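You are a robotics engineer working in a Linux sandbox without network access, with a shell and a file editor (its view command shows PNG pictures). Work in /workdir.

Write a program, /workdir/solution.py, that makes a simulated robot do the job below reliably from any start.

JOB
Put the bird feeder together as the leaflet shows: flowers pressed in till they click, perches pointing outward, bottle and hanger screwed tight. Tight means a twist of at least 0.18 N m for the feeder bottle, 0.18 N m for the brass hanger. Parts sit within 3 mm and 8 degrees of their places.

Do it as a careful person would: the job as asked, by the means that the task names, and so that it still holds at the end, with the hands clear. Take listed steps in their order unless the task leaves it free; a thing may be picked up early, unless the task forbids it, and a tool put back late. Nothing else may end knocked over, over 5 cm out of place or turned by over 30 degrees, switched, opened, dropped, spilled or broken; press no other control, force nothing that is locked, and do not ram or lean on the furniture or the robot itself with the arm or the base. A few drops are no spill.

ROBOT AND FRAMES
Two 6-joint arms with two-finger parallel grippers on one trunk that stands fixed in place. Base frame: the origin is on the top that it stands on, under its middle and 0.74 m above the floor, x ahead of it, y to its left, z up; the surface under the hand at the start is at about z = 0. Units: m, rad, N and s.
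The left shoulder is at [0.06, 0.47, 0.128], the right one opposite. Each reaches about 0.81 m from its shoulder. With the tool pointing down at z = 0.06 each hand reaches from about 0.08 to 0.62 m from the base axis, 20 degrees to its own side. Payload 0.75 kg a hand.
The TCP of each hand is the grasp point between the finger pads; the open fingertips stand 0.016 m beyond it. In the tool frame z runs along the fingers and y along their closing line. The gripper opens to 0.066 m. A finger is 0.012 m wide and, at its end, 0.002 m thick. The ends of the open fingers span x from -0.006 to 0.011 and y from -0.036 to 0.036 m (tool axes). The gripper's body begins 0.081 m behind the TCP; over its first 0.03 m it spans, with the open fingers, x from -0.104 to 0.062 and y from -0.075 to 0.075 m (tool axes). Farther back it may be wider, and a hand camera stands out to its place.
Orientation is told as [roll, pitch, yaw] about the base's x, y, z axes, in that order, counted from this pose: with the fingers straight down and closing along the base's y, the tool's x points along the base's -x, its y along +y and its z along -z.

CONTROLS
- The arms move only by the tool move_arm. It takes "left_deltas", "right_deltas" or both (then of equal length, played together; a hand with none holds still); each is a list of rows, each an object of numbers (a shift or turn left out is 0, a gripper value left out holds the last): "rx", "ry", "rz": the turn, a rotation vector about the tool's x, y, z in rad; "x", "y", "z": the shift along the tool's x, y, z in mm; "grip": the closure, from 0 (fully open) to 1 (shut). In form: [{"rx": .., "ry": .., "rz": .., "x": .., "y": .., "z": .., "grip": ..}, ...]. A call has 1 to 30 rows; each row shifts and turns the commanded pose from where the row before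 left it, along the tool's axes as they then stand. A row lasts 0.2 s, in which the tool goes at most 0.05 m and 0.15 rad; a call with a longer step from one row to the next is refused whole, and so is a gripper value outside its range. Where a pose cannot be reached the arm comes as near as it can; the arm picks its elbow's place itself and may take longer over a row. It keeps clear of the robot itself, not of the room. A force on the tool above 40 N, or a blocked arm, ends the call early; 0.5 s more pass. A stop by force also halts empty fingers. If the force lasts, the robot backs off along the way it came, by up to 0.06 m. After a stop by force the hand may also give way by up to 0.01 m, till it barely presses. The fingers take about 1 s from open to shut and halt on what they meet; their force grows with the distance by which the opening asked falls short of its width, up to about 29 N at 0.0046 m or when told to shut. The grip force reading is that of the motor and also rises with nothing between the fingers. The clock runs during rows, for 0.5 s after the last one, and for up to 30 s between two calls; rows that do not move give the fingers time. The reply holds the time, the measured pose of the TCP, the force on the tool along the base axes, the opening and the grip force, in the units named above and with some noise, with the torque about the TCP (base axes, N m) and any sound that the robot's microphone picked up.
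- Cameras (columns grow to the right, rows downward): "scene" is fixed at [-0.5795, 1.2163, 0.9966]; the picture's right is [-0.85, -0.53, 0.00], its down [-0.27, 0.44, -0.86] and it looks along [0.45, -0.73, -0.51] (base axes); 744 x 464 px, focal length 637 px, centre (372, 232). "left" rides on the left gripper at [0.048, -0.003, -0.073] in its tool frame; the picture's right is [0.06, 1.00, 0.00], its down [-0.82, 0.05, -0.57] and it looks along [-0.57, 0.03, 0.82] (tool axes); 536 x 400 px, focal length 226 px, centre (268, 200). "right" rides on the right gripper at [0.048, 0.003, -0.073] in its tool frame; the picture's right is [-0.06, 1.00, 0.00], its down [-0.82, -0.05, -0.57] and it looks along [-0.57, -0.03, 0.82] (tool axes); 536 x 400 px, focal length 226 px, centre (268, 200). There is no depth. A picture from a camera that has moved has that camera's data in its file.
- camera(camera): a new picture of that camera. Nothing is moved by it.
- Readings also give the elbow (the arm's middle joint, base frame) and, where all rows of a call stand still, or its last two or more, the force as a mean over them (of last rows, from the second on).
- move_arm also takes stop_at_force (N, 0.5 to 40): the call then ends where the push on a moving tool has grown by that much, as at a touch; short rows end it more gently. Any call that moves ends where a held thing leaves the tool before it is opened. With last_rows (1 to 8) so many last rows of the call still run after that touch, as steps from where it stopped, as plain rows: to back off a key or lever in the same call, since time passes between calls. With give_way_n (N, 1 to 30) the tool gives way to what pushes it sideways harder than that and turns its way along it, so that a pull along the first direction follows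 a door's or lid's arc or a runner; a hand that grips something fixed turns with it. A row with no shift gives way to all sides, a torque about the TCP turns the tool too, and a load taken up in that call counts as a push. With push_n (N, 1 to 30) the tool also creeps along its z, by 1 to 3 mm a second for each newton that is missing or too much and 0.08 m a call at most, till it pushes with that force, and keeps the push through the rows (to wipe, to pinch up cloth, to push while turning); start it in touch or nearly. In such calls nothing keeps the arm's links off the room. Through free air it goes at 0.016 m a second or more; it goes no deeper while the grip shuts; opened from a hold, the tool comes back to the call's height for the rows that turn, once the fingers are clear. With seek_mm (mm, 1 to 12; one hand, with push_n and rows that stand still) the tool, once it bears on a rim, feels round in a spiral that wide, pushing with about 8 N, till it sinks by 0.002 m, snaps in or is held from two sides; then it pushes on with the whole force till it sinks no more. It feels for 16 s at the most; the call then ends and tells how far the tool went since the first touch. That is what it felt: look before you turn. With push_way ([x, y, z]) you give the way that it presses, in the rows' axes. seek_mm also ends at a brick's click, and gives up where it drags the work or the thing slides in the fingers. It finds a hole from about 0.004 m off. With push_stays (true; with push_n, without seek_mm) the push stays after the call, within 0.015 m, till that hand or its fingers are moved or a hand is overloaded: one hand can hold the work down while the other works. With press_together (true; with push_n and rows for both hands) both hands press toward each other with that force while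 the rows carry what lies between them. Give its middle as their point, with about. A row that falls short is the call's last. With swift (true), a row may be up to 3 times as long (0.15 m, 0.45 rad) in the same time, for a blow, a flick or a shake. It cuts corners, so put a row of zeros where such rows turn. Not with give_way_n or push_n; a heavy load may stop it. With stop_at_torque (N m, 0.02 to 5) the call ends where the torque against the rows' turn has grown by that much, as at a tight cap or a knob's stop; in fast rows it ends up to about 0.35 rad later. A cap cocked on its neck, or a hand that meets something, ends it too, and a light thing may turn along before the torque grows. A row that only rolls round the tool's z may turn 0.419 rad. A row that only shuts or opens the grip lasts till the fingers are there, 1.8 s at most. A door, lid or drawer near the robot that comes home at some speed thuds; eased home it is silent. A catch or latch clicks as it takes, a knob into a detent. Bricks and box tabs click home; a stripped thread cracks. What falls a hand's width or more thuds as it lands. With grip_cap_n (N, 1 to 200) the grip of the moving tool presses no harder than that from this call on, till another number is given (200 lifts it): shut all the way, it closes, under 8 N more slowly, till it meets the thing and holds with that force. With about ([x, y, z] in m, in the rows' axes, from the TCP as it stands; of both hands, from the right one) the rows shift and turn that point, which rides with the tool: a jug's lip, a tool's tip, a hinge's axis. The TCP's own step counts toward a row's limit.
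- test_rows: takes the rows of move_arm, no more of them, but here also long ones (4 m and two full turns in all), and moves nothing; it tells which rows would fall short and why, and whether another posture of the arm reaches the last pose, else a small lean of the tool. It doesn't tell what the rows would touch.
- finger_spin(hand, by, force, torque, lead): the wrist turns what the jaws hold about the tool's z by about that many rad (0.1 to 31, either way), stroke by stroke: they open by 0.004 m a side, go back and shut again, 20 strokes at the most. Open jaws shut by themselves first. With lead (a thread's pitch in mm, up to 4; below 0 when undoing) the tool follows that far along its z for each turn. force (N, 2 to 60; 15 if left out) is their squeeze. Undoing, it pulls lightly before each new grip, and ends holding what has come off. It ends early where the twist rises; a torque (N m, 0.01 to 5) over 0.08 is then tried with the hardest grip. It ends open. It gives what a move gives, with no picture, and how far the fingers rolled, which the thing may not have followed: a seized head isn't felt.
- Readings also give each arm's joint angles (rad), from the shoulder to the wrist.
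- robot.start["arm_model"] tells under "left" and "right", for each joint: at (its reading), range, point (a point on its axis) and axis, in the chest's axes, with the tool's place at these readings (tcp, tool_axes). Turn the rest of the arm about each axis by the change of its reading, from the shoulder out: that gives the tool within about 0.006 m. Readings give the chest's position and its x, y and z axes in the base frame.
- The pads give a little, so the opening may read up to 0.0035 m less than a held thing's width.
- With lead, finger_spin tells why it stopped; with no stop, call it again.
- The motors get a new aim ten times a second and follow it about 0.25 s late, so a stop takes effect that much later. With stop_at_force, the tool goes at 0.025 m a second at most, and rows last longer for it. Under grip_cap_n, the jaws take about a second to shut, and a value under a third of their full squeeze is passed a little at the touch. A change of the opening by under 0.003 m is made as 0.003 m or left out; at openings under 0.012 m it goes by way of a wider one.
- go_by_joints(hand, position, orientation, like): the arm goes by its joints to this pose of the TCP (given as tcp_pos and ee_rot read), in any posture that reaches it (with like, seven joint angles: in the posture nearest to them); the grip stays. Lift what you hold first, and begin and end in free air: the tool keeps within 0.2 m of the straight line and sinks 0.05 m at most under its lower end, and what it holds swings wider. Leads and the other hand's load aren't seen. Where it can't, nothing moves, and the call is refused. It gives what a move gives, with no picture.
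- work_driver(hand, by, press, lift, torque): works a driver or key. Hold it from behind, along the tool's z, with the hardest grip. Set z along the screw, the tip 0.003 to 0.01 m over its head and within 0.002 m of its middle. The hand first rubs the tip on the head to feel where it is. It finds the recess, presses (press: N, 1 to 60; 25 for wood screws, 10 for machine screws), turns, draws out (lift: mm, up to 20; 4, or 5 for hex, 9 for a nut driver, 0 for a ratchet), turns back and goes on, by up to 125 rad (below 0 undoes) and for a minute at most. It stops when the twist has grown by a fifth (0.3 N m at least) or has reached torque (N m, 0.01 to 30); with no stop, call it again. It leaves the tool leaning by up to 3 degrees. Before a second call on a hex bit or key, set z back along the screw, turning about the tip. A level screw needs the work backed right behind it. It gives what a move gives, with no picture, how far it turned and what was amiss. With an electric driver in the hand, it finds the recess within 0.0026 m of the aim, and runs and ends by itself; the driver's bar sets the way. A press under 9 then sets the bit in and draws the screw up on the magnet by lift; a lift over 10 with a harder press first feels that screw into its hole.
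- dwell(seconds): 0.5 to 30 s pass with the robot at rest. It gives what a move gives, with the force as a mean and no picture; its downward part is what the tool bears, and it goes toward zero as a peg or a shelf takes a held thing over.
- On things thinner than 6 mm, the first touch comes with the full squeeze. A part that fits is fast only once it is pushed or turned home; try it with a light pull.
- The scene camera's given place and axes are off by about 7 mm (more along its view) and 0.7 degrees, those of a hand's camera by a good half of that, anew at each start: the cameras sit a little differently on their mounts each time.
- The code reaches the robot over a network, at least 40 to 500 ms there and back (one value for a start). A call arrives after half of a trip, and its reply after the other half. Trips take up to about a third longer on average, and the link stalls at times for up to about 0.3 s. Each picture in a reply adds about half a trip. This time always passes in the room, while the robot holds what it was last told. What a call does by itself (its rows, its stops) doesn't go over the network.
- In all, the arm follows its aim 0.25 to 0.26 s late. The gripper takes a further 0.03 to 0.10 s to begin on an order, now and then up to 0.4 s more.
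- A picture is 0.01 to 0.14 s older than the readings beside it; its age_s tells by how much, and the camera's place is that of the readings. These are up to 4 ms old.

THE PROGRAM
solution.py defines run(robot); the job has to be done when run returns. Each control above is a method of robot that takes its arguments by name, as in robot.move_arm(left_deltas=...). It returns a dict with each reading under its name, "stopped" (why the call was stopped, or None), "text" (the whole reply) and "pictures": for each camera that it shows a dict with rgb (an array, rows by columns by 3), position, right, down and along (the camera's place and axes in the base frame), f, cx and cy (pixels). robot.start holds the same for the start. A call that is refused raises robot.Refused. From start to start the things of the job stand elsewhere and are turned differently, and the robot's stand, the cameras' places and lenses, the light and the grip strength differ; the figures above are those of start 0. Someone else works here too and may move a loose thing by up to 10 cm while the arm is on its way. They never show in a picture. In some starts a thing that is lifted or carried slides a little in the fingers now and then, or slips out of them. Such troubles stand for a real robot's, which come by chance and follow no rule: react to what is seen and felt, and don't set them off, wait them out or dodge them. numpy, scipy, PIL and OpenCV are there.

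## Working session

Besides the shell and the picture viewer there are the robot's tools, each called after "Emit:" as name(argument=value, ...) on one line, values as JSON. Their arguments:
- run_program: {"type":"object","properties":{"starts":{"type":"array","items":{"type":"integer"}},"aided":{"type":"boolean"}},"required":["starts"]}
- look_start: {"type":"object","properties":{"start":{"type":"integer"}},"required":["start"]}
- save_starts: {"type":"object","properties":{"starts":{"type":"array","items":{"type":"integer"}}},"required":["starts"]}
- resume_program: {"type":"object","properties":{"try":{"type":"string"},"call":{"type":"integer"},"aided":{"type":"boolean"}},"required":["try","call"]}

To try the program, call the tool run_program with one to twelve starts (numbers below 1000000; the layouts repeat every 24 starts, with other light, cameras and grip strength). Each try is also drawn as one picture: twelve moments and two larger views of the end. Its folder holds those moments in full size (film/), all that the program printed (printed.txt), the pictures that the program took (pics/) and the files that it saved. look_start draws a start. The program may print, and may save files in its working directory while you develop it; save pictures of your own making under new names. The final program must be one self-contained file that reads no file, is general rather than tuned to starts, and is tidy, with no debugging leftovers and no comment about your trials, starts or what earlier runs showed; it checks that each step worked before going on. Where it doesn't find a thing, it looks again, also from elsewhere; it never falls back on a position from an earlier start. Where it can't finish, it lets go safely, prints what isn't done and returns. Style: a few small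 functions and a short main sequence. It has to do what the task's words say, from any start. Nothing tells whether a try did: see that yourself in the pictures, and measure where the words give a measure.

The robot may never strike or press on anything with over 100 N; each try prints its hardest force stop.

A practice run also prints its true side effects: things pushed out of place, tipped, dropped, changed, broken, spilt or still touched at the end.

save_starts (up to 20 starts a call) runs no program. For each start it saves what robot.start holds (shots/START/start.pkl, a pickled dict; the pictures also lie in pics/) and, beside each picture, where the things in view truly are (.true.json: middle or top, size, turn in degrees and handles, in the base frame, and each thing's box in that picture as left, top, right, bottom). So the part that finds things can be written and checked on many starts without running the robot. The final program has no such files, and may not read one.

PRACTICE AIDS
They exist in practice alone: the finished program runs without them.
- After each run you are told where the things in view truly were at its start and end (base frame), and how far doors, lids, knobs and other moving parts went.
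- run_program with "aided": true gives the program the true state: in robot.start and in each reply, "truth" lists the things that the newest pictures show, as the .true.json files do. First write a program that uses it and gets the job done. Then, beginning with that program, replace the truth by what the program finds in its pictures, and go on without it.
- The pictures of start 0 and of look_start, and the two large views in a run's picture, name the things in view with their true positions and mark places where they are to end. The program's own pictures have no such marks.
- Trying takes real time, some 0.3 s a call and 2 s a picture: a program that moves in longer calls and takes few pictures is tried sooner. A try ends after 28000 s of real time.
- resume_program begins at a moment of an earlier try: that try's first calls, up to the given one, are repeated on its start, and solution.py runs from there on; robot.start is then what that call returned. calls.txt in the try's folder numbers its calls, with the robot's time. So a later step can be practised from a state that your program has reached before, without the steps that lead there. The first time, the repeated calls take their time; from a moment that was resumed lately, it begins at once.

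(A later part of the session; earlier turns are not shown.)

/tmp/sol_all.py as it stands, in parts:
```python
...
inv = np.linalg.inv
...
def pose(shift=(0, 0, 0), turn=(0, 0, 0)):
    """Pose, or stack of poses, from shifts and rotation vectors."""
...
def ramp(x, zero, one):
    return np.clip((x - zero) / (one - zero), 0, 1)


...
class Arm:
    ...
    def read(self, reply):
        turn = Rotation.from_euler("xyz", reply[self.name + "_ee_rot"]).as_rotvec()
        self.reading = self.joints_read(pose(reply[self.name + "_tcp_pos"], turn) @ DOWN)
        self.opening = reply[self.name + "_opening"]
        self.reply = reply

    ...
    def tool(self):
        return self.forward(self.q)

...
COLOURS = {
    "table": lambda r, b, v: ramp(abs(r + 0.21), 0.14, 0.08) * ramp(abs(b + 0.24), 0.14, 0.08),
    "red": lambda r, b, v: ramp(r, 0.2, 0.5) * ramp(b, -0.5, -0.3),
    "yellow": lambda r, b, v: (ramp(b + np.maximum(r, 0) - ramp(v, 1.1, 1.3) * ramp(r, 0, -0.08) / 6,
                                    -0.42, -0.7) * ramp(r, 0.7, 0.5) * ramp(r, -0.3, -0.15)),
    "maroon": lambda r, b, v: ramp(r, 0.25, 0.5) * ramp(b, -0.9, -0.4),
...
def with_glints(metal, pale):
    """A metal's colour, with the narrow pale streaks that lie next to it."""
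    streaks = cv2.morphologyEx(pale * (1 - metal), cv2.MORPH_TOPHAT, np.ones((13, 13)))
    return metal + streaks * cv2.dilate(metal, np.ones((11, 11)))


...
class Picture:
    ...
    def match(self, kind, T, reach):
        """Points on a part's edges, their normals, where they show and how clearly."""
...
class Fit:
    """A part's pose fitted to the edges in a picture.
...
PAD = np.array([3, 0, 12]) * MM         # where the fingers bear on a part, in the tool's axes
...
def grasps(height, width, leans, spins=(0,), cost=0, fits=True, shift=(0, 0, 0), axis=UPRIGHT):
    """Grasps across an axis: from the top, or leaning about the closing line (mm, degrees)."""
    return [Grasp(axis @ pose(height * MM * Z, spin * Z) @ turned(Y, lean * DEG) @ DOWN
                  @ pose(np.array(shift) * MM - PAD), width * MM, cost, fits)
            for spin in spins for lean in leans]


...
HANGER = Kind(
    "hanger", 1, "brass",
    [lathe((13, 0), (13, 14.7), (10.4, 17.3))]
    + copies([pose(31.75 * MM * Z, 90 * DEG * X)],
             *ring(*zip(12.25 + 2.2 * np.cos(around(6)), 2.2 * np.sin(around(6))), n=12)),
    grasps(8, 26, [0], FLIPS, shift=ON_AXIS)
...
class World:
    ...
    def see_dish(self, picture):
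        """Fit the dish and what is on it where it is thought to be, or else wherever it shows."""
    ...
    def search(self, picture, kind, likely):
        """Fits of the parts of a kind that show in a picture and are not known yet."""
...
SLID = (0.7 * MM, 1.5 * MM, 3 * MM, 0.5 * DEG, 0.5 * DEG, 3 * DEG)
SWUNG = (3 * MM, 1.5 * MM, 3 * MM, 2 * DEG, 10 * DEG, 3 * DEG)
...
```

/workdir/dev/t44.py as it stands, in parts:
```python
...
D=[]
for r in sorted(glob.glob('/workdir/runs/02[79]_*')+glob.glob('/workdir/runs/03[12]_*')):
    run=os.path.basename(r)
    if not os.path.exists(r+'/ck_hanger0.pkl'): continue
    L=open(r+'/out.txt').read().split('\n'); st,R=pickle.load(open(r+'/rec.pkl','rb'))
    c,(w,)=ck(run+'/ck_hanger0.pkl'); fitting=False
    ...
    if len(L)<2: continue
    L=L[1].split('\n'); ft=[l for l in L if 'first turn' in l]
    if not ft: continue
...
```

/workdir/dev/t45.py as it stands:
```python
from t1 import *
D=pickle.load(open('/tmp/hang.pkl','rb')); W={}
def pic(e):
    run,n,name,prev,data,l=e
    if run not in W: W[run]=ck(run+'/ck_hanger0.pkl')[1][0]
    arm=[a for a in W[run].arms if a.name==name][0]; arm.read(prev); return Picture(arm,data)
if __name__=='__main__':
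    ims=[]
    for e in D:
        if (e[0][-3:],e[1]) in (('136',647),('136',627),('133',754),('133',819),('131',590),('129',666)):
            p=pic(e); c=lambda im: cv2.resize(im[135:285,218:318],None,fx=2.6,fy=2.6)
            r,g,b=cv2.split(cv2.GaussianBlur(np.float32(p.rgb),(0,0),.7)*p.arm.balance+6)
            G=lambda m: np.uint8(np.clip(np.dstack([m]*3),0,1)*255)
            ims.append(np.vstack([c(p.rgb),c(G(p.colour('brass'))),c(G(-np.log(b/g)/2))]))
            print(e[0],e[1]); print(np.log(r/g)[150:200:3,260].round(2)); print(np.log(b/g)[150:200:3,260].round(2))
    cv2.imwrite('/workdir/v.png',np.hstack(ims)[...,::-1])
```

```bash
cd /workdir/dev; cat > t47.py <<'EOF'
from t45 import *
old=COLOURS['brass']
def mk(lo,hi):
    return lambda r,b,v: with_glints(np.maximum(ramp(b,-0.4,-0.7)*ramp(r,-0.2,0),ramp(b,lo,hi)),ramp(r,-0.17,-0.08)*ramp(v,0.7,0.9))
T0=inv(HANGER.grasps[0].T)
rows=[]
for e in D:
    L=open('/workdir/runs/'+e[0]+'/out.txt').read().split('\n'); i=L.index(e[5])
    if not any('first turn' in l for l in L[i-3:i]): continue
    out=[]
    p=pic(e); w=W[e[0]]; w.loose=[]; d=w.see_dish(p)
    if not d: continue
    for name,f in (('old',old),('new',mk(-.95,-1.25))):
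        COLOURS['brass']=f; p=pic(e)
        F=lambda T,s: Fit(p,HANGER,p.tool@T,s,18,p.tool@pose(PAD))
        a=F(T0,SLID); a=F(inv(p.tool)@a.T,SLID); T=inv(p.tool)@a.T
        b=F(T,SWUNG)
        off=lambda f:(f.T-d.T@pose(.184*Z))[:3,3]@p.tool[:3,:3]*1000
        out.append(np.r_[a.quality,off(a),off(b)])
    rows.append(out); print(e[0][-3:],e[1],out[0].round(2),out[1].round(2),round(d.quality,2))
R=np.array(rows); print(np.percentile(R,[10,25,50,75,90],axis=0).transpose(1,0,2).round(2))
EOF
time python t47.py
```

```text
100 660 [ 0.52  0.38 -0.53  0.02 -5.91 -0.77  1.51] [ 0.69  0.16 -0.49  0.28  0.24 -0.37 -0.03] 0.52
101 670 [ 0.6  -0.52 -0.14 -0.35 -6.76 -0.39 -0.07] [ 0.74 -1.03 -0.1   0.17 -1.08 -0.08  0.28] 0.56
102 637 [ 0.39 -1.61  0.02  2.59 -5.32  0.05  1.28] [ 0.56 -0.39 -0.86  1.39  0.75 -0.42 -0.17] 0.56
104 642 [ 0.38  1.89  0.04 -1.19  2.75  0.17 -2.98] [ 0.51  1.11 -0.04 -0.42  0.76 -0.09 -0.66] 0.55
105 625 [ 0.55 -2.    0.87  1.29 -7.54  0.78  2.26] [ 0.73 -1.14  0.69  0.43 -0.99  0.61  0.05] 0.52
106 615 [ 0.62  0.03  0.77  0.62 -5.2   0.51  0.8 ] [ 0.76  0.57  0.72  0.06  0.74  0.66 -0.4 ] 0.55
107 599 [ 0.5  -2.17 -0.06  2.34 -3.29 -0.38  3.71] [ 0.67 -0.79 -0.06  1.02 -0.34 -0.21  0.52] 0.53
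t96 682 [ 0.47 -0.96 -0.46  1.56 -4.64  1.3   3.24] [ 0.6  -0.15 -0.45  0.81  0.22 -0.13 -0.38] 0.53
t97 691 [ 0.44 -0.68  0.23  1.05 -4.78  0.44 -1.47] [ 0.54  0.13  0.36  0.32  0.46  0.82 -0.97] 0.55
t98 773 [ 0.39 -0.41  0.26  1.76 -3.58 -0.69  0.01] [ 0.57  0.48 -0.04  0.81  0.71  0.    0.16] 0.53
t99 645 [ 0.61  0.16 -0.28  1.27 -5.39 -0.8   1.86] [ 0.77  0.19 -0.22  1.3   0.33 -0.08  0.74] 0.56
108 684 [ 0.12  0.5  -0.08  2.99  0.04  1.2   1.9 ] [ 0.12  0.52 -0.09  2.94  0.41  1.28  1.54] 0.47
108 727 [ 0.49 -0.98 -0.63  0.91 -3.56 -2.11  1.67] [ 0.63 -1.14 -0.68  1.11 -1.13 -0.65  0.76] 0.45
109 716 [ 0.17  1.31 -3.39 -1.52 -5.94 -2.78 -2.27] [ 0.24  1.04 -3.72 -1.15  0.01 -1.43 -2.82] 0.53
110 613 [ 0.56 -1.18 -0.21  0.5  -6.25 -0.46 -2.16] [ 0.73 -1.18 -0.3   0.5  -1.12 -0.49  0.31] 0.55
111 599 [ 0.59 -1.11  0.32 -0.06 -7.44  0.45  1.86] [ 0.75 -1.22  0.32  0.07 -1.09  0.62 -0.5 ] 0.57
112 642 [ 0.57 -0.43 -1.28  0.99 -5.42 -1.59 -0.79] [ 0.72  0.18 -1.11  0.41  0.33 -0.81 -0.35] 0.55
115 667 [ 0.39 -0.25  0.39  1.07 -1.74  2.22  0.48] [ 0.56  0.34  0.39  0.44  0.61  0.43 -0.48] 0.53
116 684 [ 0.36 -0.03  0.8   1.38 -4.27  0.72 -2.3 ] [ 0.49  0.3   0.83  0.96  0.63  1.02 -0.18] 0.51
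117 1002 [ 0.54 -1.11  0.85  0.58 -6.01  0.9   1.34] [ 0.72 -0.68  0.87  0.09 -0.72  1.09  0.3 ] 0.55
118 579 [ 0.45 -1.02  0.18  0.2  -1.    0.77 -0.36] [ 0.6  -1.37  0.1   0.68 -1.29  0.34  0.32] 0.54
119 682 [ 0.44 -1.44  0.02  0.81 -2.39 -1.6  -0.34] [ 0.61 -0.99 -0.03  0.44 -0.71 -0.1  -0.42] 0.51
120 602 [ 0.58 -0.39 -1.1   1.11 -6.47 -0.89  0.97] [ 0.74  0.   -0.93  0.73  0.16 -0.64  0.09] 0.58
121 670 [ 0.58 -1.88 -0.87  0.99 -6.9  -1.15  0.01] [ 0.76 -0.68 -0.47 -0.18 -0.57 -0.34 -0.45] 0.53
122 600 [ 0.59 -0.18  0.42  1.45 -5.5   0.47  0.78] [0.71 0.35 0.54 0.96 0.55 0.63 0.32] 0.54
123 653 [ 0.48 -1.21  0.05  2.79 -5.81  0.23  5.96] [0.56 0.06 0.21 1.66 0.65 0.43 0.36] 0.51
124 629 [ 0.53 -0.76 -1.08  0.61 -5.97 -1.91  4.73] [ 0.67 -0.52 -0.92  0.38 -0.6  -0.74  0.68] 0.53
125 1301 [ 0.59 -1.39 -0.83  1.78 -7.43 -0.82  0.65] [ 0.74 -0.62 -0.89  1.1  -0.32 -0.93  0.25] 0.57
126 583 [ 0.43 -0.81 -0.77  1.63 -5.72 -0.71 -0.48] [ 0.56  0.01 -0.72  0.84  0.3  -0.59  0.  ] 0.54
127 672 [ 0.59 -0.34 -0.44  1.26 -6.14 -0.19  3.14] [ 0.74  0.38 -0.4   0.68  0.74 -0.36 -0.41] 0.54
128 607 [ 0.44  0.89 -0.25 -2.05  1.09 -0.05 -3.66] [ 0.63 -0.49 -0.28 -1.24 -0.85 -0.07 -1.12] 0.54
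129 666 [ 0.36 -0.25  1.04  0.96 -5.98  0.59 -0.43] [ 0.47  0.26  0.85  0.47  0.59  0.73 -0.49] 0.53
130 645 [ 0.57  0.53 -1.   -0.24 -5.19 -0.96 -2.83] [ 0.71  0.18 -0.9   0.05 -0.   -0.66  0.23] 0.54
131 605 [ 0.19 -0.41 -2.05  0.78  0.32 -0.66  1.26] [ 0.2  -0.37 -2.01  0.78  0.17 -0.58  1.43] 0.53
131 783 [ 0.49 -1.25 -0.65  1.64 -1.04 -0.08  0.94] [ 0.61 -0.12 -0.62  0.5   0.15 -0.51 -0.26] 0.51
132 655 [ 0.64 -1.5   0.11  1.18 -4.37  0.11  4.63] [ 0.82 -0.77 -0.01  0.5  -0.63 -0.02  0.1 ] 0.52
133 774 [  0.1   17.4  -11.07  13.98  18.39 -11.59  12.94] [  0.15  17.38 -10.46  12.45  18.29 -11.52  12.35] 0.34
134 642 [ 0.49 -1.24 -0.7   1.43 -6.59 -1.14  2.3 ] [ 0.63 -0.88 -0.87  1.07 -0.65 -1.14  0.42] 0.52
135 590 [ 0.63  0.64 -0.36 -0.47 -5.7  -0.67  2.53] [ 0.8   0.29 -0.29 -0.17  0.28 -0.12 -0.43] 0.54
136 647 [ 0.23  2.03 -0.47 -0.06 -5.59  0.1  -4.08] [ 0.32  0.78 -0.35  0.52 -0.07  0.59  0.28] 0.55
137 657 [ 0.5  -1.73  1.34  1.31 -6.96  1.25  1.34] [ 0.69 -0.75  1.19  0.47 -0.71  1.26  0.65] 0.56
138 650 [ 0.24  3.09 -3.22  0.1  -0.81 -3.39 -0.66] [ 0.26  2.8  -3.35  0.37  0.23 -2.25  1.42] 0.55
139 685 [ 0.31 -3.36  1.25  3.48 -6.39  1.47  5.65] [ 0.33 -3.2   1.19  3.43 -0.16  1.22  0.  ] 0.55
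140 609 [ 0.6  -0.16 -0.38  1.05 -6.26 -0.87  3.01] [ 0.74 -0.2  -0.34  1.1  -0.   -0.22  0.28] 0.51
141 610 [ 0.59 -0.3  -0.67  0.92 -6.02 -1.18  2.13] [ 0.77  0.27 -0.47  0.38  0.4  -0.25 -0.07] 0.56
142 628 [ 0.34 -0.75  0.86  1.39 -3.53 -0.82  1.69] [ 0.49  0.02  0.72  0.47  0.33  0.5  -0.62] 0.53
143 655 [ 0.35 -0.46  0.01  0.01  0.29 -0.27 -1.23] [ 0.48 -0.48  0.03  0.06 -0.2  -0.03 -0.73] 0.49
[[[ 0.24 -1.66 -1.17 -0.29 -6.82 -1.72 -2.28]
  [ 0.38 -1.19 -0.68  0.35 -6.08 -0.88 -0.46]
  [ 0.49 -0.46 -0.21  1.05 -5.42 -0.38  0.97]
  [ 0.58  0.    0.24  1.44 -3.41  0.46  2.2 ]
  [ 0.6   1.06  0.85  2.44  0.14  1.02  4.08]]

 [[ 0.3  -1.14 -1.   -0.04 -1.03 -0.86 -0.64]
  [ 0.53 -0.72 -0.7   0.3  -0.62 -0.55 -0.41]
  [ 0.63  0.   -0.28  0.5   0.16 -0.1   0.05]
  [ 0.74  0.3   0.27  0.96  0.44  0.55  0.32]
  [ 0.76  0.65  0.76  1.34  0.72  0.9   0.75]]]
real	0m24.982s
user	0m24.528s
sys	0m0.585s
```

```bash
cd /workdir; for r in 032_start132 032_start134 032_start141; do echo == $r; sed -n '/CHECKPOINT hanger0/,$p' runs/$r/out.txt | grep -v TEXT | cut -c1-200 | head -90; done
```

```text
== 032_start132
#599 CHECKPOINT hanger0 599
#603 plan hanger [ 239.86 -429.78    8.6 ] 109 right tilts 44 37 None [105.46 120.54   6.14]
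#613 pick hanger right miss [-0.31 -0.89 -1.92] q 0.71 open 0.025 32.9
#613 close 0 0
#617 held hanger [-0.59  0.3  -2.12] [ 0.01 -0.02 -0.05] q 0.53 84 84 open 0.025
#619 put [ 0.54 -0.33 -0.54] [0.7, -0.8, 0.1]
#626 plan hanger [107.85 115.62  22.34] 1 left tilts 1 0 8 [251.94  27.79 184.94]
#633 pick hanger left miss [ 0.58  0.3  -0.14] q 0.57 open 0.0248 32.9
#633 close 0 0
#636 held hanger [ 0.11  0.79 -1.98] [-0.15 -0.07  2.27] q 0.48 57 57 open 0.0248
#636 dish [ 0.21 -0.22 -0.08] [-0.04 -0.07  0.09] 0.8 319
#644 lined [0.45 0.06 0.8 ]
#651 lower [1.46 0.32 3.4 ] [10.4, -25.6, 9.7] 0
#652 borne [251.97  29.02 202.01] q5 -2.801 F [3.9, -12.8, 20.1] twist 0.033 open 0.0248 33.0 brace [0.0, 0.3, 0.0]
#652 borne height 3.207207317417887
#654 first turn [251.28  28.81 200.7 ] q5 2.795 F [-3.0, 5.0, 8.1] twist 0.098 open 0.0248 33.4 brace [-0.4, 0.0, 0.1]
#655 held hanger [ 0.01  0.14 -0.43] [ 0.08 -0.05 -2.15] q 0.65 77 77 open 0.0248
#655 over [1.11 1.16 2.75] [ 0.08 -0.29 41.89]
#659 in place hanger [ 0.25 -0.02 -0.4 ] [-0.51 -0.26  0.69] 0.57 59 colour 0.84 dish 0.69
#662 dish [-0.07 -0.25 -0.01] [-0.02  0.02  0.02] 0.68 325
#666 regrip miss [-0.28  0.03  0.06]
#668 regripped [251.98  28.02 205.08] q5 -2.802 F [-4.9, 11.6, -2.7] twist -0.007 open 0.025 32.6 brace [0.0, 0.2, -0.8]
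#670 stroke [251.69  28.02 204.68] q5 -1.753 F [-2.6, 3.7, 11.8] twist 0.071 open 0.025 33.1 brace [0.0, 0.3, 0.0]
#671 stroke [251.68  28.22 204.48] q5 -0.697 F [-5.9, 14.4, 5.5] twist 0.002 open 0.025 32.9 brace [0.4, -0.8, 0.3]
#672 stroke [251.88  28.42 204.19] q5 0.364 F [-0.3, 0.6, 13.0] twist 0.02 open 0.025 33.0 brace [0.2, -0.5, 1.0]
#673 stroke [251.98  28.22 204.09] q5 1.424 F [-3.0, 6.5, 8.0] twist 0.01 open 0.025 32.6 brace [-0.4, 0.1, 0.8]
#674 stroke [252.08  27.92 203.79] q5 2.485 F [3.2, -6.1, 17.8] twist 0.019 open 0.025 32.4 brace [-0.5, 0.2, -0.2]
#677 dish [0.05 0.21 0.1 ] [ 0.03 -0.07 -0.14] 0.6 289
#678 regrip miss [ 0.69 -0.47  0.29]
#680 regripped [251.99  27.02 203.18] q5 -2.787 F [4.4, -11.7, 6.3] twist -0.061 open 0.0244 33.0 brace [-0.2, 0.0, -0.1]
#682 stroke [250.99  27.02 202.79] q5 -1.754 F [3.0, -5.2, 16.8] twist 0.079 open 0.0244 33.2 brace [0.4, -0.3, 0.4]
#683 stroke [251.08  27.82 202.6 ] q5 -0.69 F [-1.6, 2.6, 13.9] twist 0.05 open 0.0244 33.3 brace [-0.2, 1.1, 0.0]
#684 stroke [252.28  28.83 202.51] q5 0.369 F [-9.5, 22.5, 4.0] twist 0.052 open 0.0244 32.9 brace [0.7, 0.9, 0.1]
#685 stroke [253.38  28.23 201.79] q5 1.432 F [1.1, -1.1, 16.8] twist 0.04 open 0.0244 32.9 brace [0.6, 0.5, 1.0]
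#686 stroke [253.08  27.13 201.18] q5 2.483 F [1.2, -0.2, 12.7] twist 0.01 open 0.0241 32.7 brace [0.5, 0.6, 0.1]
#689 dish [-0.22  0.18  0.1 ] [ 0.11  0.29 -0.19] 0.58 284
#691 regrip miss [ 0.43 -0.29  1.03]
#693 regripped [252.48  28.42 201.59] q5 -2.802 F [4.1, -10.2, 3.6] twist 0.02 open 0.0234 33.1 brace [0.5, 0.6, 0.4]
#695 stroke [252.18  28.52 200.89] q5 -1.756 F [-4.5, 8.9, 6.4] twist 0.038 open 0.0234 32.9 brace [0.4, 0.6, 0.5]
#696 stroke [252.18  28.02 200.79] q5 -0.695 F [-1.0, 3.9, 11.4] twist 0.032 open 0.0234 32.7 brace [0.2, -0.6, 1.0]
#697 stroke [251.78  27.72 200.49] q5 0.36 F [-0.7, 2.7, 12.5] twist 0.051 open 0.0234 32.7 brace [0.1, -1.0, 0.1]
#698 stroke [251.48  27.72 200.19] q5 1.424 F [4.6, -12.5, 21.9] twist 0.089 open 0.0234 32.8 brace [0.9, -0.8, 0.0]
#699 stroke [251.58  28.02 200.  ] q5 2.483 F [1.4, -5.1, 17.9] twist 0.05 open 0.0234 33.7 brace [-0.1, 0.3, -0.4]
#702 dish [ 0.48  0.12 -0.06] [ 0.13 -0.04 -0.11] 0.59 290
#706 regrip miss [ 0.33 -0.34 -0.68]
#708 regripped [252.38  28.91 204.77] q5 -2.793 F [-3.0, 6.9, 0.0] twist -0.03 open 0.0246 32.8 brace [-0.3, 0.2, -0.1]
#710 stroke [252.18  28.81 204.18] q5 -1.756 F [-1.9, 4.8, 10.1] twist 0.002 open 0.0246 33.0 brace [1.1, -0.4, -0.2]
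#711 stroke [252.28  28.31 203.87] q5 -0.689 F [-4.3, 7.4, 7.7] twist 0.048 open 0.0246 32.6 brace [-0.1, -0.8, 0.0]
#712 stroke [251.68  27.81 203.67] q5 0.366 F [-1.2, 2.2, 8.4] twist 0.042 open 0.0246 33.4 brace [0.2, 0.0, -0.6]
#713 stroke [251.48  28.02 202.59] q5 1.413 F [-1.5, 3.2, 9.5] twist 0.269 open 0.0251 32.8 brace [-0.2, 0.4, 0.2]
#714 tighten [251.48  28.02 202.39] q5 1.434 F [4.7, -10.5, 19.8] twist 0.251 open 0.025 32.8 brace [0.0, -0.9, 0.3]
#720 in place perch [-0.02  0.02 -0.29] [0.02 0.39 0.9 ] 0.65 43 colour 0.75 dish 0.86
#720 in place perch [-0.12  0.36 -0.51] [-0.2   0.23  2.03] 0.63 35 colour 0.53 dish 0.86
#720 in place perch [ 0.02  0.2  -0.04] [0.01 0.4  0.22] 0.65 48 colour 0.66 dish 0.86
#720 in place perch [-0.08  0.08 -0.45] [0.09 0.35 0.47] 0.67 39 colour 0.62 dish 0.86
== 032_start134
#575 CHECKPOINT hanger0 575
#580 plan hanger [ 493.98 -233.88    8.47] 109 right tilts 34 47 None [400.    74.08   6.14]
#587 pick hanger right miss [0.36 0.88 0.68] q 0.75 open 0.025 32.9
#587 close 0 0
#591 held hanger [-0.52  0.73 -0.07] [-0.    0.07 -0.09] q 0.36 57 57 open 0.025
#593 put [-0.02 -1.3  -1.73] [12.9, 15.2, -1.0]
#598 plan hanger [400.08  69.95  22.04] 1 left tilts 1 0 8 [213.95  40.67 183.56]
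#605 pick hanger left miss [-0.03  1.07  0.82] q 0.55 open 0.0248 32.9
#605 close 0 0
#610 held hanger [-0.13 -0.45 -1.23] [ 0.86 -0.61  1.56] q 0.47 45 51 open 0.0248
#610 dish [ 0.02 -0.11  0.39] [0.06 0.01 0.17] 0.8 325
#613 lined [ 0.84 -0.06 -0.17]
#619 lower [ 1.39 -0.18  9.49] [6.1, -18.3, 13.3] 0
#620 borne [213.22  40.18 207.16] q5 -2.835 F [0.2, -1.4, 12.8] twist 0.05 open 0.0248 33.3 brace [1.1, 0.1, 0.4]
#620 borne height 9.392497975076243
#623 held hanger [ 0.02  0.03 -0.  ] [ 0.04 -0.07  0.88] q 0.61 64 64 open 0.0248
#623 dish [ 0.4   0.06 -0.04] [-0.02 -0.08  0.09] 0.8 322
#629 lined [-0.29  0.47 -0.4 ]
#638 lower [-0.93  0.62  4.24] [6.1, -14.2, 16.9] 0
#639 borne [213.89  42.4  201.86] q5 -2.856 F [1.9, -4.9, 18.7] twist 0.003 open 0.0248 33.0 brace [0.9, 0.5, 0.2]
#639 borne height 4.139256649535267
#641 first turn [213.2   42.12 199.75] q5 2.793 F [-5.3, 13.5, 2.1] twist 0.037 open 0.0248 33.3 brace [0.5, -0.5, 0.3]
#642 held hanger [-0.18  0.37 -0.81] [ 0.23 -0.14 -1.15] q 0.51 55 55 open 0.0248
#642 over [-1.24  0.08  2.94] [ 0.08 -0.57 37.7 ]
#646 in place hanger [-0.63  0.89 -1.16] [0.45 0.35 0.11] 0.5 50 colour 0.84 dish 0.7
#649 dish [ 0.33  0.1  -0.06] [-0.02 -0.03  0.11] 0.7 317
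#650 regrip miss [0.08 0.31 0.64]
#652 regripped [212.85  39.79 205.4 ] q5 -2.799 F [-1.7, 5.3, -0.1] twist 0.021 open 0.025 33.2 brace [1.7, -0.3, -0.4]
#654 stroke [212.44  40.09 204.73] q5 -1.748 F [-2.3, 3.3, 15.0] twist 0.069 open 0.025 33.5 brace [-0.2, -0.6, -0.6]
#655 stroke [212.95  39.9  204.71] q5 -0.688 F [-1.2, 5.1, 14.1] twist 0.081 open 0.025 32.9 brace [0.0, -0.4, 0.2]
#656 stroke [214.34  40.89 204.32] q5 0.372 F [-2.9, 11.4, 9.8] twist 0.075 open 0.025 33.3 brace [0.6, 0.1, -0.2]
#657 stroke [215.73  41.09 203.62] q5 1.425 F [-1.0, 10.2, 6.9] twist 0.027 open 0.025 33.4 brace [0.3, -0.8, -0.2]
#658 stroke [215.74  39.9  202.91] q5 2.488 F [1.8, 0.3, 10.3] twist 0.02 open 0.025 32.9 brace [-0.3, -1.0, -0.1]
#661 dish [-0.78 -0.93  0.18] [ 0.03 -0.   -1.22] 0.62 283
#665 regrip miss [-0.13 -0.19 -0.57]
#667 regripped [213.63  41.   202.83] q5 -2.801 F [-1.0, 4.6, 1.1] twist 0.003 open 0.0242 32.7 brace [-0.6, -0.9, 0.1]
#669 stroke [213.03  41.6  201.74] q5 -1.755 F [1.0, -4.1, 19.9] twist 0.059 open 0.0237 33.6 brace [-0.4, -1.1, -0.5]
#670 stroke [213.33  42.   201.74] q5 -0.698 F [2.2, -3.4, 18.0] twist 0.047 open 0.0237 32.6 brace [-0.1, 0.4, -0.4]
#671 stroke [215.11  42.9  200.74] q5 0.366 F [-0.1, 2.6, 12.7] twist 0.076 open 0.0233 32.5 brace [-0.4, -0.3, -0.5]
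#672 stroke [215.91  42.5  199.93] q5 1.43 F [2.0, -3.1, 16.3] twist 0.038 open 0.0233 33.0 brace [0.6, -0.2, -0.2]
#673 stroke [215.72  41.9  199.64] q5 2.486 F [0.1, 2.1, 11.0] twist 0.058 open 0.0233 32.9 brace [0.2, 0.7, 0.7]
#676 dish [-0.71 -0.39 -0.18] [0.04 0.03 0.74] 0.59 277
#679 regrip miss [0.25 0.46 0.72]
#681 regripped [214.32  41.1  201.21] q5 -2.79 F [1.8, -5.1, 1.3] twist -0.045 open 0.0237 33.6 brace [0.5, -0.9, -0.7]
#683 stroke [212.72  41.11 198.62] q5 -1.744 F [-6.2, 15.3, 3.0] twist 0.044 open 0.0233 32.6 brace [0.3, 0.4, -0.5]
#684 stroke [213.21  42.31 198.64] q5 -0.69 F [-4.5, 13.1, 5.3] twist 0.024 open 0.0231 33.1 brace [0.1, -0.1, 0.6]
#685 stroke [215.01  43.41 198.04] q5 0.37 F [-2.3, 5.7, 10.5] twist 0.046 open 0.0231 33.1 brace [0.1, 0.4, -0.3]
#686 stroke [216.8   42.91 197.52] q5 1.434 F [6.1, -12.8, 20.9] twist 0.072 open 0.0231 33.2 brace [-1.3, -0.4, 0.4]
#687 stroke [216.41  41.32 197.31] q5 2.49 F [-2.3, 10.1, 4.6] twist 0.047 open 0.0231 33.0 brace [0.1, 0.8, -0.5]
#690 dish [-0.11  0.49  0.24] [-0.02  0.06 -1.13] 0.62 292
#693 regrip miss [ 0.44  0.12 -1.47]
#695 regripped [214.33  40.41 202.07] q5 -2.792 F [0.9, -0.5, 0.5] twist -0.032 open 0.0244 32.1 brace [0.5, 0.4, 0.5]
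#697 stroke [213.53  40.41 201.18] q5 -1.745 F [2.8, -7.9, 22.0] twist 0.09 open 0.0243 32.9 brace [0.0, -0.2, -0.3]
#698 stroke [213.42  41.22 200.68] q5 -0.688 F [-0.6, 3.0, 13.2] twist 0.044 open 0.0241 32.5 brace [0.4, 0.0, -0.2]
#699 stroke [215.42  41.62 200.18] q5 0.377 F [0.5, 1.8, 14.5] twist 0.08 open 0.0238 33.4 brace [0.5, 0.3, -0.2]
#700 stroke [217.71  42.22 198.2 ] q5 1.412 F [0.4, 5.1, 10.7] twist 0.353 open 0.0242 32.8 brace [-0.4, 0.2, 0.2]
#706 in place perch [-0.05  0.36 -0.36] [-0.32  0.41  0.17] 0.66 45 colour 0.73 dish 0.68
#706 in place perch [-0.13 -0.15 -0.48] [ 0.28  0.22 -0.76] 0.56 31 colour 0.66 dish 0.68
#706 in place perch [-0.03  0.27 -0.44] [-0.21  0.42  0.84] 0.64 47 colour 0.7 dish 0.68
#706 in place perch [-0.01 -0.33 -0.31] [ 0.18  0.35 -0.64] 0.55 29 colour 0.63 dish 0.69
== 032_start141
#567 CHECKPOINT hanger0 567
#571 plan hanger [ 140.07 -289.29    8.7 ] 109 right tilts 42 44 None [ 139.54 -280.54    6.14]
#578 pick hanger right miss [-0.77 -1.47 -1.39] q 0.69 open 0.0247 28.2
#578 close 0 0
#581 held hanger [-0.25 -0.66 -1.29] [-0.29  0.12  1.71] q 0.55 110 110 open 0.0247
#583 put [ 1.66  1.87 -1.48] [-1.9, -3.7, 2.3]
#588 plan hanger [ 138.09 -274.87   22.49] 0 right tilts 0 0 6 [240.31 -25.47 184.12]
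#596 pick hanger right miss [-0.73  0.42 -1.21] q 0.56 open 0.0251 28.4
#596 close 0 0
#600 held hanger [ 0.22 -0.74 -1.09] [-0.09  0.08 -0.87] q 0.64 67 67 open 0.0251
#600 dish [-0.5   0.39  0.77] [ 0.12 -0.16  0.28] 0.78 328
#601 lined [ 0.46  0.02 -0.81]
#606 lower [ 0.13 -0.47  7.57] [10.0, 26.1, 11.4] 0
#607 borne [239.99 -26.36 204.36] q5 -2.714 F [0.6, 3.9, 9.3] twist -0.02 open 0.0251 28.2 brace [0.7, -0.4, 0.2]
#607 borne height 3.4743391210598498
#609 first turn [240.58 -26.05 202.81] q5 2.797 F [-0.7, -1.6, 7.6] twist 0.069 open 0.0251 28.5 brace [0.6, 0.2, 0.2]
#610 held hanger [-0.01 -0.09 -0.87] [-0.23  0.    0.26] q 0.59 61 61 open 0.0251
#610 over [ 0.5  -0.44  3.33] [ 0.14 -0.22 44.34]
#614 in place hanger [-0.13 -0.42 -1.88] [ 0.61 -0.22 -0.37] 0.59 59 colour 0.85 dish 0.72
#617 dish [ 0.05 -0.03  0.19] [-0.02 -0.03  0.03] 0.72 334
#623 regrip miss [-0.16  0.41  0.83]
#625 regripped [241.19 -26.75 204.12] q5 -2.796 F [-2.7, -6.2, -0.3] twist -0.052 open 0.0247 28.2 brace [-0.2, 0.0, 0.4]
#627 stroke [239.8  -25.75 202.82] q5 -1.754 F [-2.5, -2.1, 10.9] twist 0.04 open 0.0247 28.1 brace [-0.1, 0.3, 0.5]
#628 stroke [240.1  -25.25 202.72] q5 -0.694 F [-1.9, -0.9, 10.1] twist 0.059 open 0.0247 27.9 brace [0.2, -0.3, -0.2]
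#629 stroke [240.6  -25.35 202.22] q5 0.366 F [-4.6, -10.5, 3.6] twist 0.019 open 0.0247 27.9 brace [-0.2, 0.9, 0.6]
#630 stroke [240.8  -25.65 201.94] q5 1.427 F [3.2, 8.7, 18.8] twist 0.041 open 0.0247 28.1 brace [0.7, -0.6, 1.1]
#631 stroke [240.69 -25.95 201.54] q5 2.483 F [2.8, 5.3, 16.7] twist 0.071 open 0.0247 28.0 brace [0.4, 0.6, 0.0]
#634 dish [-0.58 -0.08 -0.1 ] [ 0.03  0.06 -0.35] 0.62 294
#637 regrip miss [ 0.68 -0.26  1.5 ]
#639 regripped [240.79 -26.36 202.7 ] q5 -2.805 F [-4.8, -11.9, -4.6] twist -0.066 open 0.0251 28.1 brace [-0.1, -0.8, 0.9]
#641 stroke [240.19 -25.76 201.7 ] q5 -1.757 F [0.0, 3.8, 13.9] twist 0.017 open 0.0251 28.1 brace [0.5, -0.2, 0.1]
#642 stroke [240.29 -25.56 201.4 ] q5 -0.7 F [-2.0, -3.2, 10.0] twist 0.029 open 0.0251 27.9 brace [0.1, -0.3, -0.4]
#643 stroke [240.69 -25.66 201.1 ] q5 0.364 F [-3.7, -6.2, 7.5] twist 0.048 open 0.0251 28.0 brace [0.3, 0.6, 0.3]
#644 stroke [241.08 -25.96 200.71] q5 1.425 F [-2.1, -5.5, 8.5] twist 0.047 open 0.0251 28.1 brace [1.0, 0.2, -0.3]
#645 stroke [240.88 -26.27 200.31] q5 2.485 F [-2.6, -4.3, 9.7] twist 0.026 open 0.0251 28.1 brace [0.8, -0.5, 0.1]
#648 dish [ 0.08  0.21 -0.09] [ 0.01 -0.05 -0.05] 0.6 288
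#651 regrip miss [0.45 0.67 0.94]
#653 regripped [241.98 -25.97 201.49] q5 -2.793 F [-1.8, -3.9, 0.3] twist -0.017 open 0.0236 28.1 brace [0.2, -0.3, 0.0]
#655 stroke [241.08 -25.98 199.8 ] q5 -1.751 F [-2.0, -1.4, 11.8] twist 0.035 open 0.0236 28.4 brace [0.1, -0.2, 0.0]
#656 stroke [240.78 -26.28 199.61] q5 -0.691 F [-0.9, -1.0, 12.5] twist 0.016 open 0.0236 27.7 brace [0.4, -0.1, 0.0]
#657 stroke [239.48 -26.08 199.29] q5 0.369 F [-1.9, -1.9, 10.7] twist 0.033 open 0.0232 28.1 brace [-0.7, 0.7, -0.2]
#658 stroke [238.88 -25.18 198.68] q5 1.427 F [-3.6, -4.9, 9.3] twist 0.033 open 0.0232 28.4 brace [-0.5, -0.3, -0.7]
#659 stroke [239.38 -24.68 198.37] q5 2.489 F [-7.7, -15.1, 1.2] twist 0.069 open 0.0232 28.3 brace [0.1, -0.4, -0.2]
#662 dish [0.6  0.93 0.36] [-0.01  0.12 -0.21] 0.63 301
#664 regrip miss [0.44 0.18 0.63]
#666 regripped [239.7  -27.16 202.11] q5 -2.801 F [-6.0, -14.0, -5.5] twist 0.043 open 0.0243 27.8 brace [-0.2, 0.8, -0.5]
#668 stroke [238.8  -26.57 201.21] q5 -1.754 F [-0.8, -0.3, 9.5] twist 0.05 open 0.0243 28.2 brace [0.2, 0.9, 0.1]
#669 stroke [239.1  -26.46 201.02] q5 -0.694 F [-5.7, -12.0, 4.6] twist 0.055 open 0.0243 27.9 brace [-0.7, 0.3, -1.2]
#670 stroke [239.8  -26.16 200.82] q5 0.372 F [-1.8, -2.5, 7.6] twist 0.067 open 0.0243 28.1 brace [-0.8, 0.4, -0.2]
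#671 stroke [239.99 -26.47 199.83] q5 1.41 F [2.9, 5.9, 13.4] twist 0.266 open 0.0251 27.4 brace [0.0, -0.9, 0.4]
#672 tighten [239.89 -26.47 199.73] q5 1.429 F [-5.0, -10.9, 3.7] twist 0.227 open 0.0251 28.3 brace [-1.0, 0.3, 0.0]
#673 tighten [239.99 -26.77 199.22] q5 1.457 F [-4.0, -7.3, 4.8] twist 0.178 open 0.0247 28.3 brace [0.3, 0.3, 0.7]
#674 tighten [239.99 -26.77 198.93] q5 1.509 F [-2.8, -7.2, 4.4] twist 0.255 open 0.0251 28.0 brace [-0.3, 0.2, 0.0]
#675 tighten [239.89 -26.78 198.73] q5 1.539 F [3.7, 8.6, 16.2] twist 0.22 open 0.0251 28.3 brace [-0.6, 0.4, 0.4]
#676 tighten [239.98 -26.48 197.82] q5 1.6 F [5.5, 14.3, 18.6] twist 0.096 open 0.0251 28.3 brace [1.1, 0.8, 0.3]
#679 dish [-0.83  1.22 -0.72] [-0.03 -0.02 -0.7 ] 0.63 280
#681 regrip miss [ 0.07 -0.45  0.66]
#683 regripped [239.59 -28.48 200.32] q5 -2.801 F [-7.2, -13.9, -5.0] twist -0.036 open 0.0236 27.9 brace [-0.3, -0.3, -0.1]
#685 stroke [242.18 -29.8  196.87] q5 -1.76 F [-1.9, -8.9, 6.1] twist 0.17 open 0.0228 27.9 brace [0.0, -0.2, 1.0]
#686 STOP move_arm stopped in row 3 (right hand): the held thing left the tool; the commanded pose is now the measured one
#686 stroke [240.58 -28.02 190.09] q5 -0.683 F [6.4, 14.7, 8.3] twist -0.062 open 0.0 21.9 brace [-1.4, -0.8, 0.3]
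#687 stroke [239.98 -29.02 190.1 ] q5 0.366 F [-4.2, -13.1, -7.4] twist -0.016 open 0.0 22.0 brace [-0.9, 0.5, -0.1]
#688 stroke [239.88 -29.22 190.3 ] q5 1.421 F [0.6, 3.0, 4.2] twist 0.051 open 0.0 22.1 brace [0.1, 0.5, 0.1]
#689 stroke [240.88 -28.82 190.31] q5 2.484 F [5.3, 8.2, 5.1] twist -0.022 open 0.0 21.6 brace [0.4, -0.8, 0.2]
#691 dish [30.5   5.8  -1.83] [ -1.36   1.34 -66.85] 0.33 150
#698 regrip miss [-0.55 -1.42 -6.22]
#699 SETBACK the hand cannot be centred on the hanger
#709 dish [-0.28 -0.68  1.27] [ 0.1  -0.07 -0.15] 0.67 304
#714 regrip miss [-0.28  0.33  1.12]
#716 regripped [198.5  -14.69 199.77] q5 -2.796 F [-0.6, -1.8, -0.1] twist -0.029 open 0.0236 27.7 brace [1.2, 0.0, -1.0]
#718 stroke [202.17 -16.23 196.  ] q5 -1.761 F [-1.1, -6.4, 8.8] twist 0.137 open 0.0228 27.8 brace [1.3, 0.7, -0.3]
#719 stroke [197.6  -14.21 194.8 ] q5 -0.695 F [-0.5, 2.0, 8.5] twist 0.13 open 0.0144 27.8 brace [0.8, 0.4, -0.5]
#720 stroke [193.32 -13.3  196.45] q5 0.362 F [-2.4, 0.8, 10.9] twist 0.078 open 0.0 24.4 brace [1.5, -1.1, 0.0]
#721 stroke [199.68 -14.51 195.99] q5 1.424 F [-0.5, -4.2, 6.8] twist 0.019 open 0.0 24.7 brace [0.8, 0.5, -0.7]
#722 stroke [200.18 -16.02 195.99] q5 2.487 F [-1.4, -9.0, 6.5] twist 0.086 open 0.0 23.4 brace [1.5, 0.7, 0.5]
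#725 dish [-24.98 -36.23  -0.08] [  0.37   0.48 -16.08] 0.7 295
#731 regrip miss [-0.89  0.63 -0.32]
#733 regripped [213.89 -55.74 201.16] q5 -2.794 F [4.8, 11.8, 6.9] twist -0.029 open 0.0236 28.4 brace [0.2, 0.1, 1.4]
#735 STOP move_arm stopped in row 3 (right hand): the held thing left the tool; the commanded pose is now the measured one
#735 stroke [206.12 -53.24 196.84] q5 -1.78 F [-2.8, -4.1, -2.5] twist -0.002 open 0.0 21.8 brace [1.0, 0.2, 0.4]
#736 stroke [205.22 -53.74 197.02] q5 -0.696 F [-3.4, -8.7, -6.2] twist 0.0 open 0.0 22.1 brace [0.0, 0.5, -1.0]
#737 stroke [205.43 -53.54 197.13] q5 0.374 F [1.2, 2.8, 1.2] twist 0.034 open 0.0 21.5 brace [1.1, -0.2, -0.5]
#738 stroke [204.93 -53.34 197.13] q5 1.432 F [-3.0, -2.7, -1.1] twist 0.042 open 0.0 22.0 brace [-0.2, 0.2, 1.1]
#739 stroke [206.02 -53.04 197.22] q5 2.491 F [-0.7, -1.1, -0.4] twist 0.048 open 0.0 21.7 brace [0.3, 0.7, -0.7]
#742 SETBACK the dish is not where it was
#749 dish [ 0.29 -0.01  0.54] [ 0.08  0.01 -0.1 ] 0.69 317
#754 regrip miss [-1.24  0.57  1.11]
#756 regripped [227.88 -36.23 199.5 ] q5 -2.802 F [-1.4, -2.1, -0.5] twist 0.074 open 0.0239 28.3 brace [0.7, -1.2, -0.4]
#758 stroke [228.98 -37.55 195.96] q5 -1.748 F [-3.0, -11.8, 4.9] twist 0.053 open 0.0232 27.6 brace [0.4, 0.3, 0.5]
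#759 stroke [229.18 -36.85 195.46] q5 -0.691 F [1.5, 2.3, 15.8] twist 0.001 open 0.0148 27.4 brace [0.0, -0.3, 0.2]
```

```bash
cd /workdir; cat > dev/t48.py <<'EOF'
import glob,re,numpy as np
for kind,a,b in (('bottle','CHECKPOINT bottle0','CHECKPOINT moat0'),('hanger','CHECKPOINT hanger0','XXXX')):
    free=[]
    for r in sorted(glob.glob('/workdir/runs/03[12]_*')):
        t=open(r+'/out.txt').read()
        if a not in t: continue
        L=t.split(a)[1].split(b)[0].split('\n'); s=''
        seq=[(l.split()[1],float(re.search(r'q5 (\S+)',l).group(1)),float(re.search(r'twist (\S+)',l).group(1)),float(re.search(r'open (\S+)',l).group(1))) for l in L if re.match(r'#\d+ (stroke|tighten|regripped)',l)]
        k=next(i for i,x in enumerate(seq) if x[2]>.17)
        free+=[x[2] for x in seq[:k-1] if x[0]=='stroke']
        print(kind,r[-3:],sum(x[0]=='regripped' for x in seq[:k]),' '.join('%s%.2f:%.2f(%.1f)'%(x[0][0],x[1],x[2],x[3]*1000) for x in seq[k-2:k+7]))
    print(np.percentile(free,[1,10,50,90,99,100]))
EOF
python dev/t48.py; ls runs/032_start141
```

```text
bottle 120 3 s-1.75:0.07(56.4) s-0.69:0.03(56.4) s0.34:0.58(56.5)
bottle 121 3 s-1.76:0.07(56.2) s-0.69:0.06(56.2) s0.33:0.55(56.2)
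bottle 122 3 s-1.75:0.03(56.4) s-0.69:0.07(56.4) s0.34:0.44(56.4)
bottle 123 3 s-1.76:0.01(56.3) s-0.70:0.03(56.3) s0.34:0.47(56.3)
bottle 124 3 s-1.75:0.08(56.3) s-0.69:0.04(56.3) s0.34:0.54(56.3)
bottle 125 3 s-1.76:0.03(56.8) s-0.70:0.06(56.8) s0.33:0.65(56.8)
bottle 126 3 s-1.75:0.04(56.9) s-0.69:0.05(56.9) s0.34:0.34(57.1)
bottle 127 3 s-1.75:0.04(56.8) s-0.69:0.04(56.8) s0.34:0.46(57.0)
bottle 128 3 s-1.76:0.08(57.1) s-0.69:0.09(57.1) s0.33:0.69(57.1)
bottle 129 3 s-1.76:0.07(56.6) s-0.69:0.03(56.6) s0.34:0.37(56.6)
bottle 130 3 s-1.75:0.07(56.3) s-0.69:0.07(56.3) s0.34:0.53(56.3)
bottle 131 3 s-1.76:0.03(56.4) s-0.70:0.05(56.3) s0.34:0.49(56.4)
bottle 132 3 s-1.75:0.04(56.9) s-0.69:0.02(56.9) s0.34:0.50(57.1)
bottle 133 3 s-1.76:0.05(56.4) s-0.69:0.06(56.4) s0.34:0.53(56.4)
bottle 134 3 s-1.75:0.08(56.3) s-0.69:0.06(56.3) s0.34:0.52(56.4)
bottle 135 3 s-1.76:0.07(56.3) s-0.70:0.04(56.3) s0.34:0.59(56.4)
bottle 136 3 s-1.75:0.01(57.0) s-0.69:0.02(57.0) s0.34:0.57(57.0)
bottle 137 3 s-1.75:0.02(56.4) s-0.69:0.07(56.4) s0.34:0.46(56.5)
bottle 138 3 s-1.75:0.03(56.7) s-0.69:0.03(56.7) s0.34:0.45(56.9)
bottle 139 3 s-1.76:0.00(56.5) s-0.69:0.03(56.5) s0.33:0.60(56.7)
bottle 140 3 s-1.76:0.05(56.4) s-0.70:0.04(56.4) s0.34:0.48(56.4)
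bottle 141 3 s-1.75:0.04(57.0) s-0.69:0.03(57.0) s0.34:0.55(57.4)
bottle 142 3 s-1.75:0.08(56.4) s-0.69:0.01(56.4) s0.34:0.65(56.4)
bottle 143 3 s-1.75:0.01(57.0) s-0.69:0.07(57.0) s0.34:0.38(57.0)
[-0.02174  0.0073   0.04     0.076    0.09485  0.104  ]
hanger 120 4 s-0.70:0.02(24.6) s0.36:0.04(24.5) s1.42:0.20(25.1) t1.44:0.20(25.0) t1.47:0.15(25.0) t1.52:0.13(25.0) t1.59:0.11(24.7) t1.69:-0.03(24.1) r-2.80:0.00(23.6)
hanger 121 4 s0.36:0.03(24.4) s1.43:0.08(24.4) s2.48:0.20(24.4) t2.51:0.14(24.4) t2.55:0.20(24.4) t2.59:0.20(24.4) t2.63:0.27(24.4) t2.67:0.24(24.4) r-2.80:-0.01(24.4)
hanger 122 4 s-0.69:-0.00(23.2) s0.37:0.06(23.2) s1.40:0.39(24.2)
hanger 123 4 s-0.69:0.03(24.8) s0.37:0.09(24.8) s1.40:0.34(23.4)
hanger 124 4 s-0.69:0.03(24.4) s0.37:0.03(24.4) s1.41:0.28(24.9) t1.43:0.27(24.6)
hanger 125 4 s-0.69:0.03(24.0) s0.37:0.06(23.8) s1.41:0.42(24.3)
hanger 126 4 s-0.69:0.05(24.1) s0.37:0.07(24.1) s1.40:0.38(24.6)
hanger 127 4 s-0.70:0.04(23.8) s0.37:0.03(23.8) s1.41:0.34(24.2)
hanger 128 5 s-0.69:0.03(24.9) s0.36:0.05(24.9) s1.39:0.47(23.2)
hanger 129 4 s-0.69:0.06(24.4) s0.37:0.02(24.4) s1.41:0.39(24.8)
hanger 130 4 s-0.69:0.00(24.5) s0.37:0.06(24.5) s1.41:0.29(24.8) t1.43:0.32(24.5)
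hanger 131 4 s-0.69:0.04(23.8) s0.37:0.05(23.7) s1.41:0.38(23.7)
hanger 132 4 s-0.69:0.05(24.6) s0.37:0.04(24.6) s1.41:0.27(25.1) t1.43:0.25(25.0)
hanger 133 4 s-0.69:0.08(24.9) s0.36:0.12(24.9) s1.41:0.44(23.4)
hanger 134 4 s-0.69:0.04(24.1) s0.38:0.08(23.8) s1.41:0.35(24.2)
hanger 135 4 s-0.70:0.09(24.2) s0.36:0.03(24.2) s1.41:0.40(24.6)
calls.txt
ck_bottle0.pkl
ck_flower0.pkl
ck_flower1.pkl
ck_flower2.pkl
ck_flower3.pkl
ck_hanger0.pkl
ck_moat0.pkl
ck_perch0.pkl
ck_perch1.pkl
ck_perch2.pkl
ck_perch3.pkl
ck_seal0.pkl
film
film.png
fits.pkl
out.txt
pics
printed.txt
rec.pkl
solution.py
Traceback (most recent call last):
  File "/workdir/dev/t48.py", line 9, in <module>
    k=next(i for i,x in enumerate(seq) if x[2]>.17)
StopIteration
```

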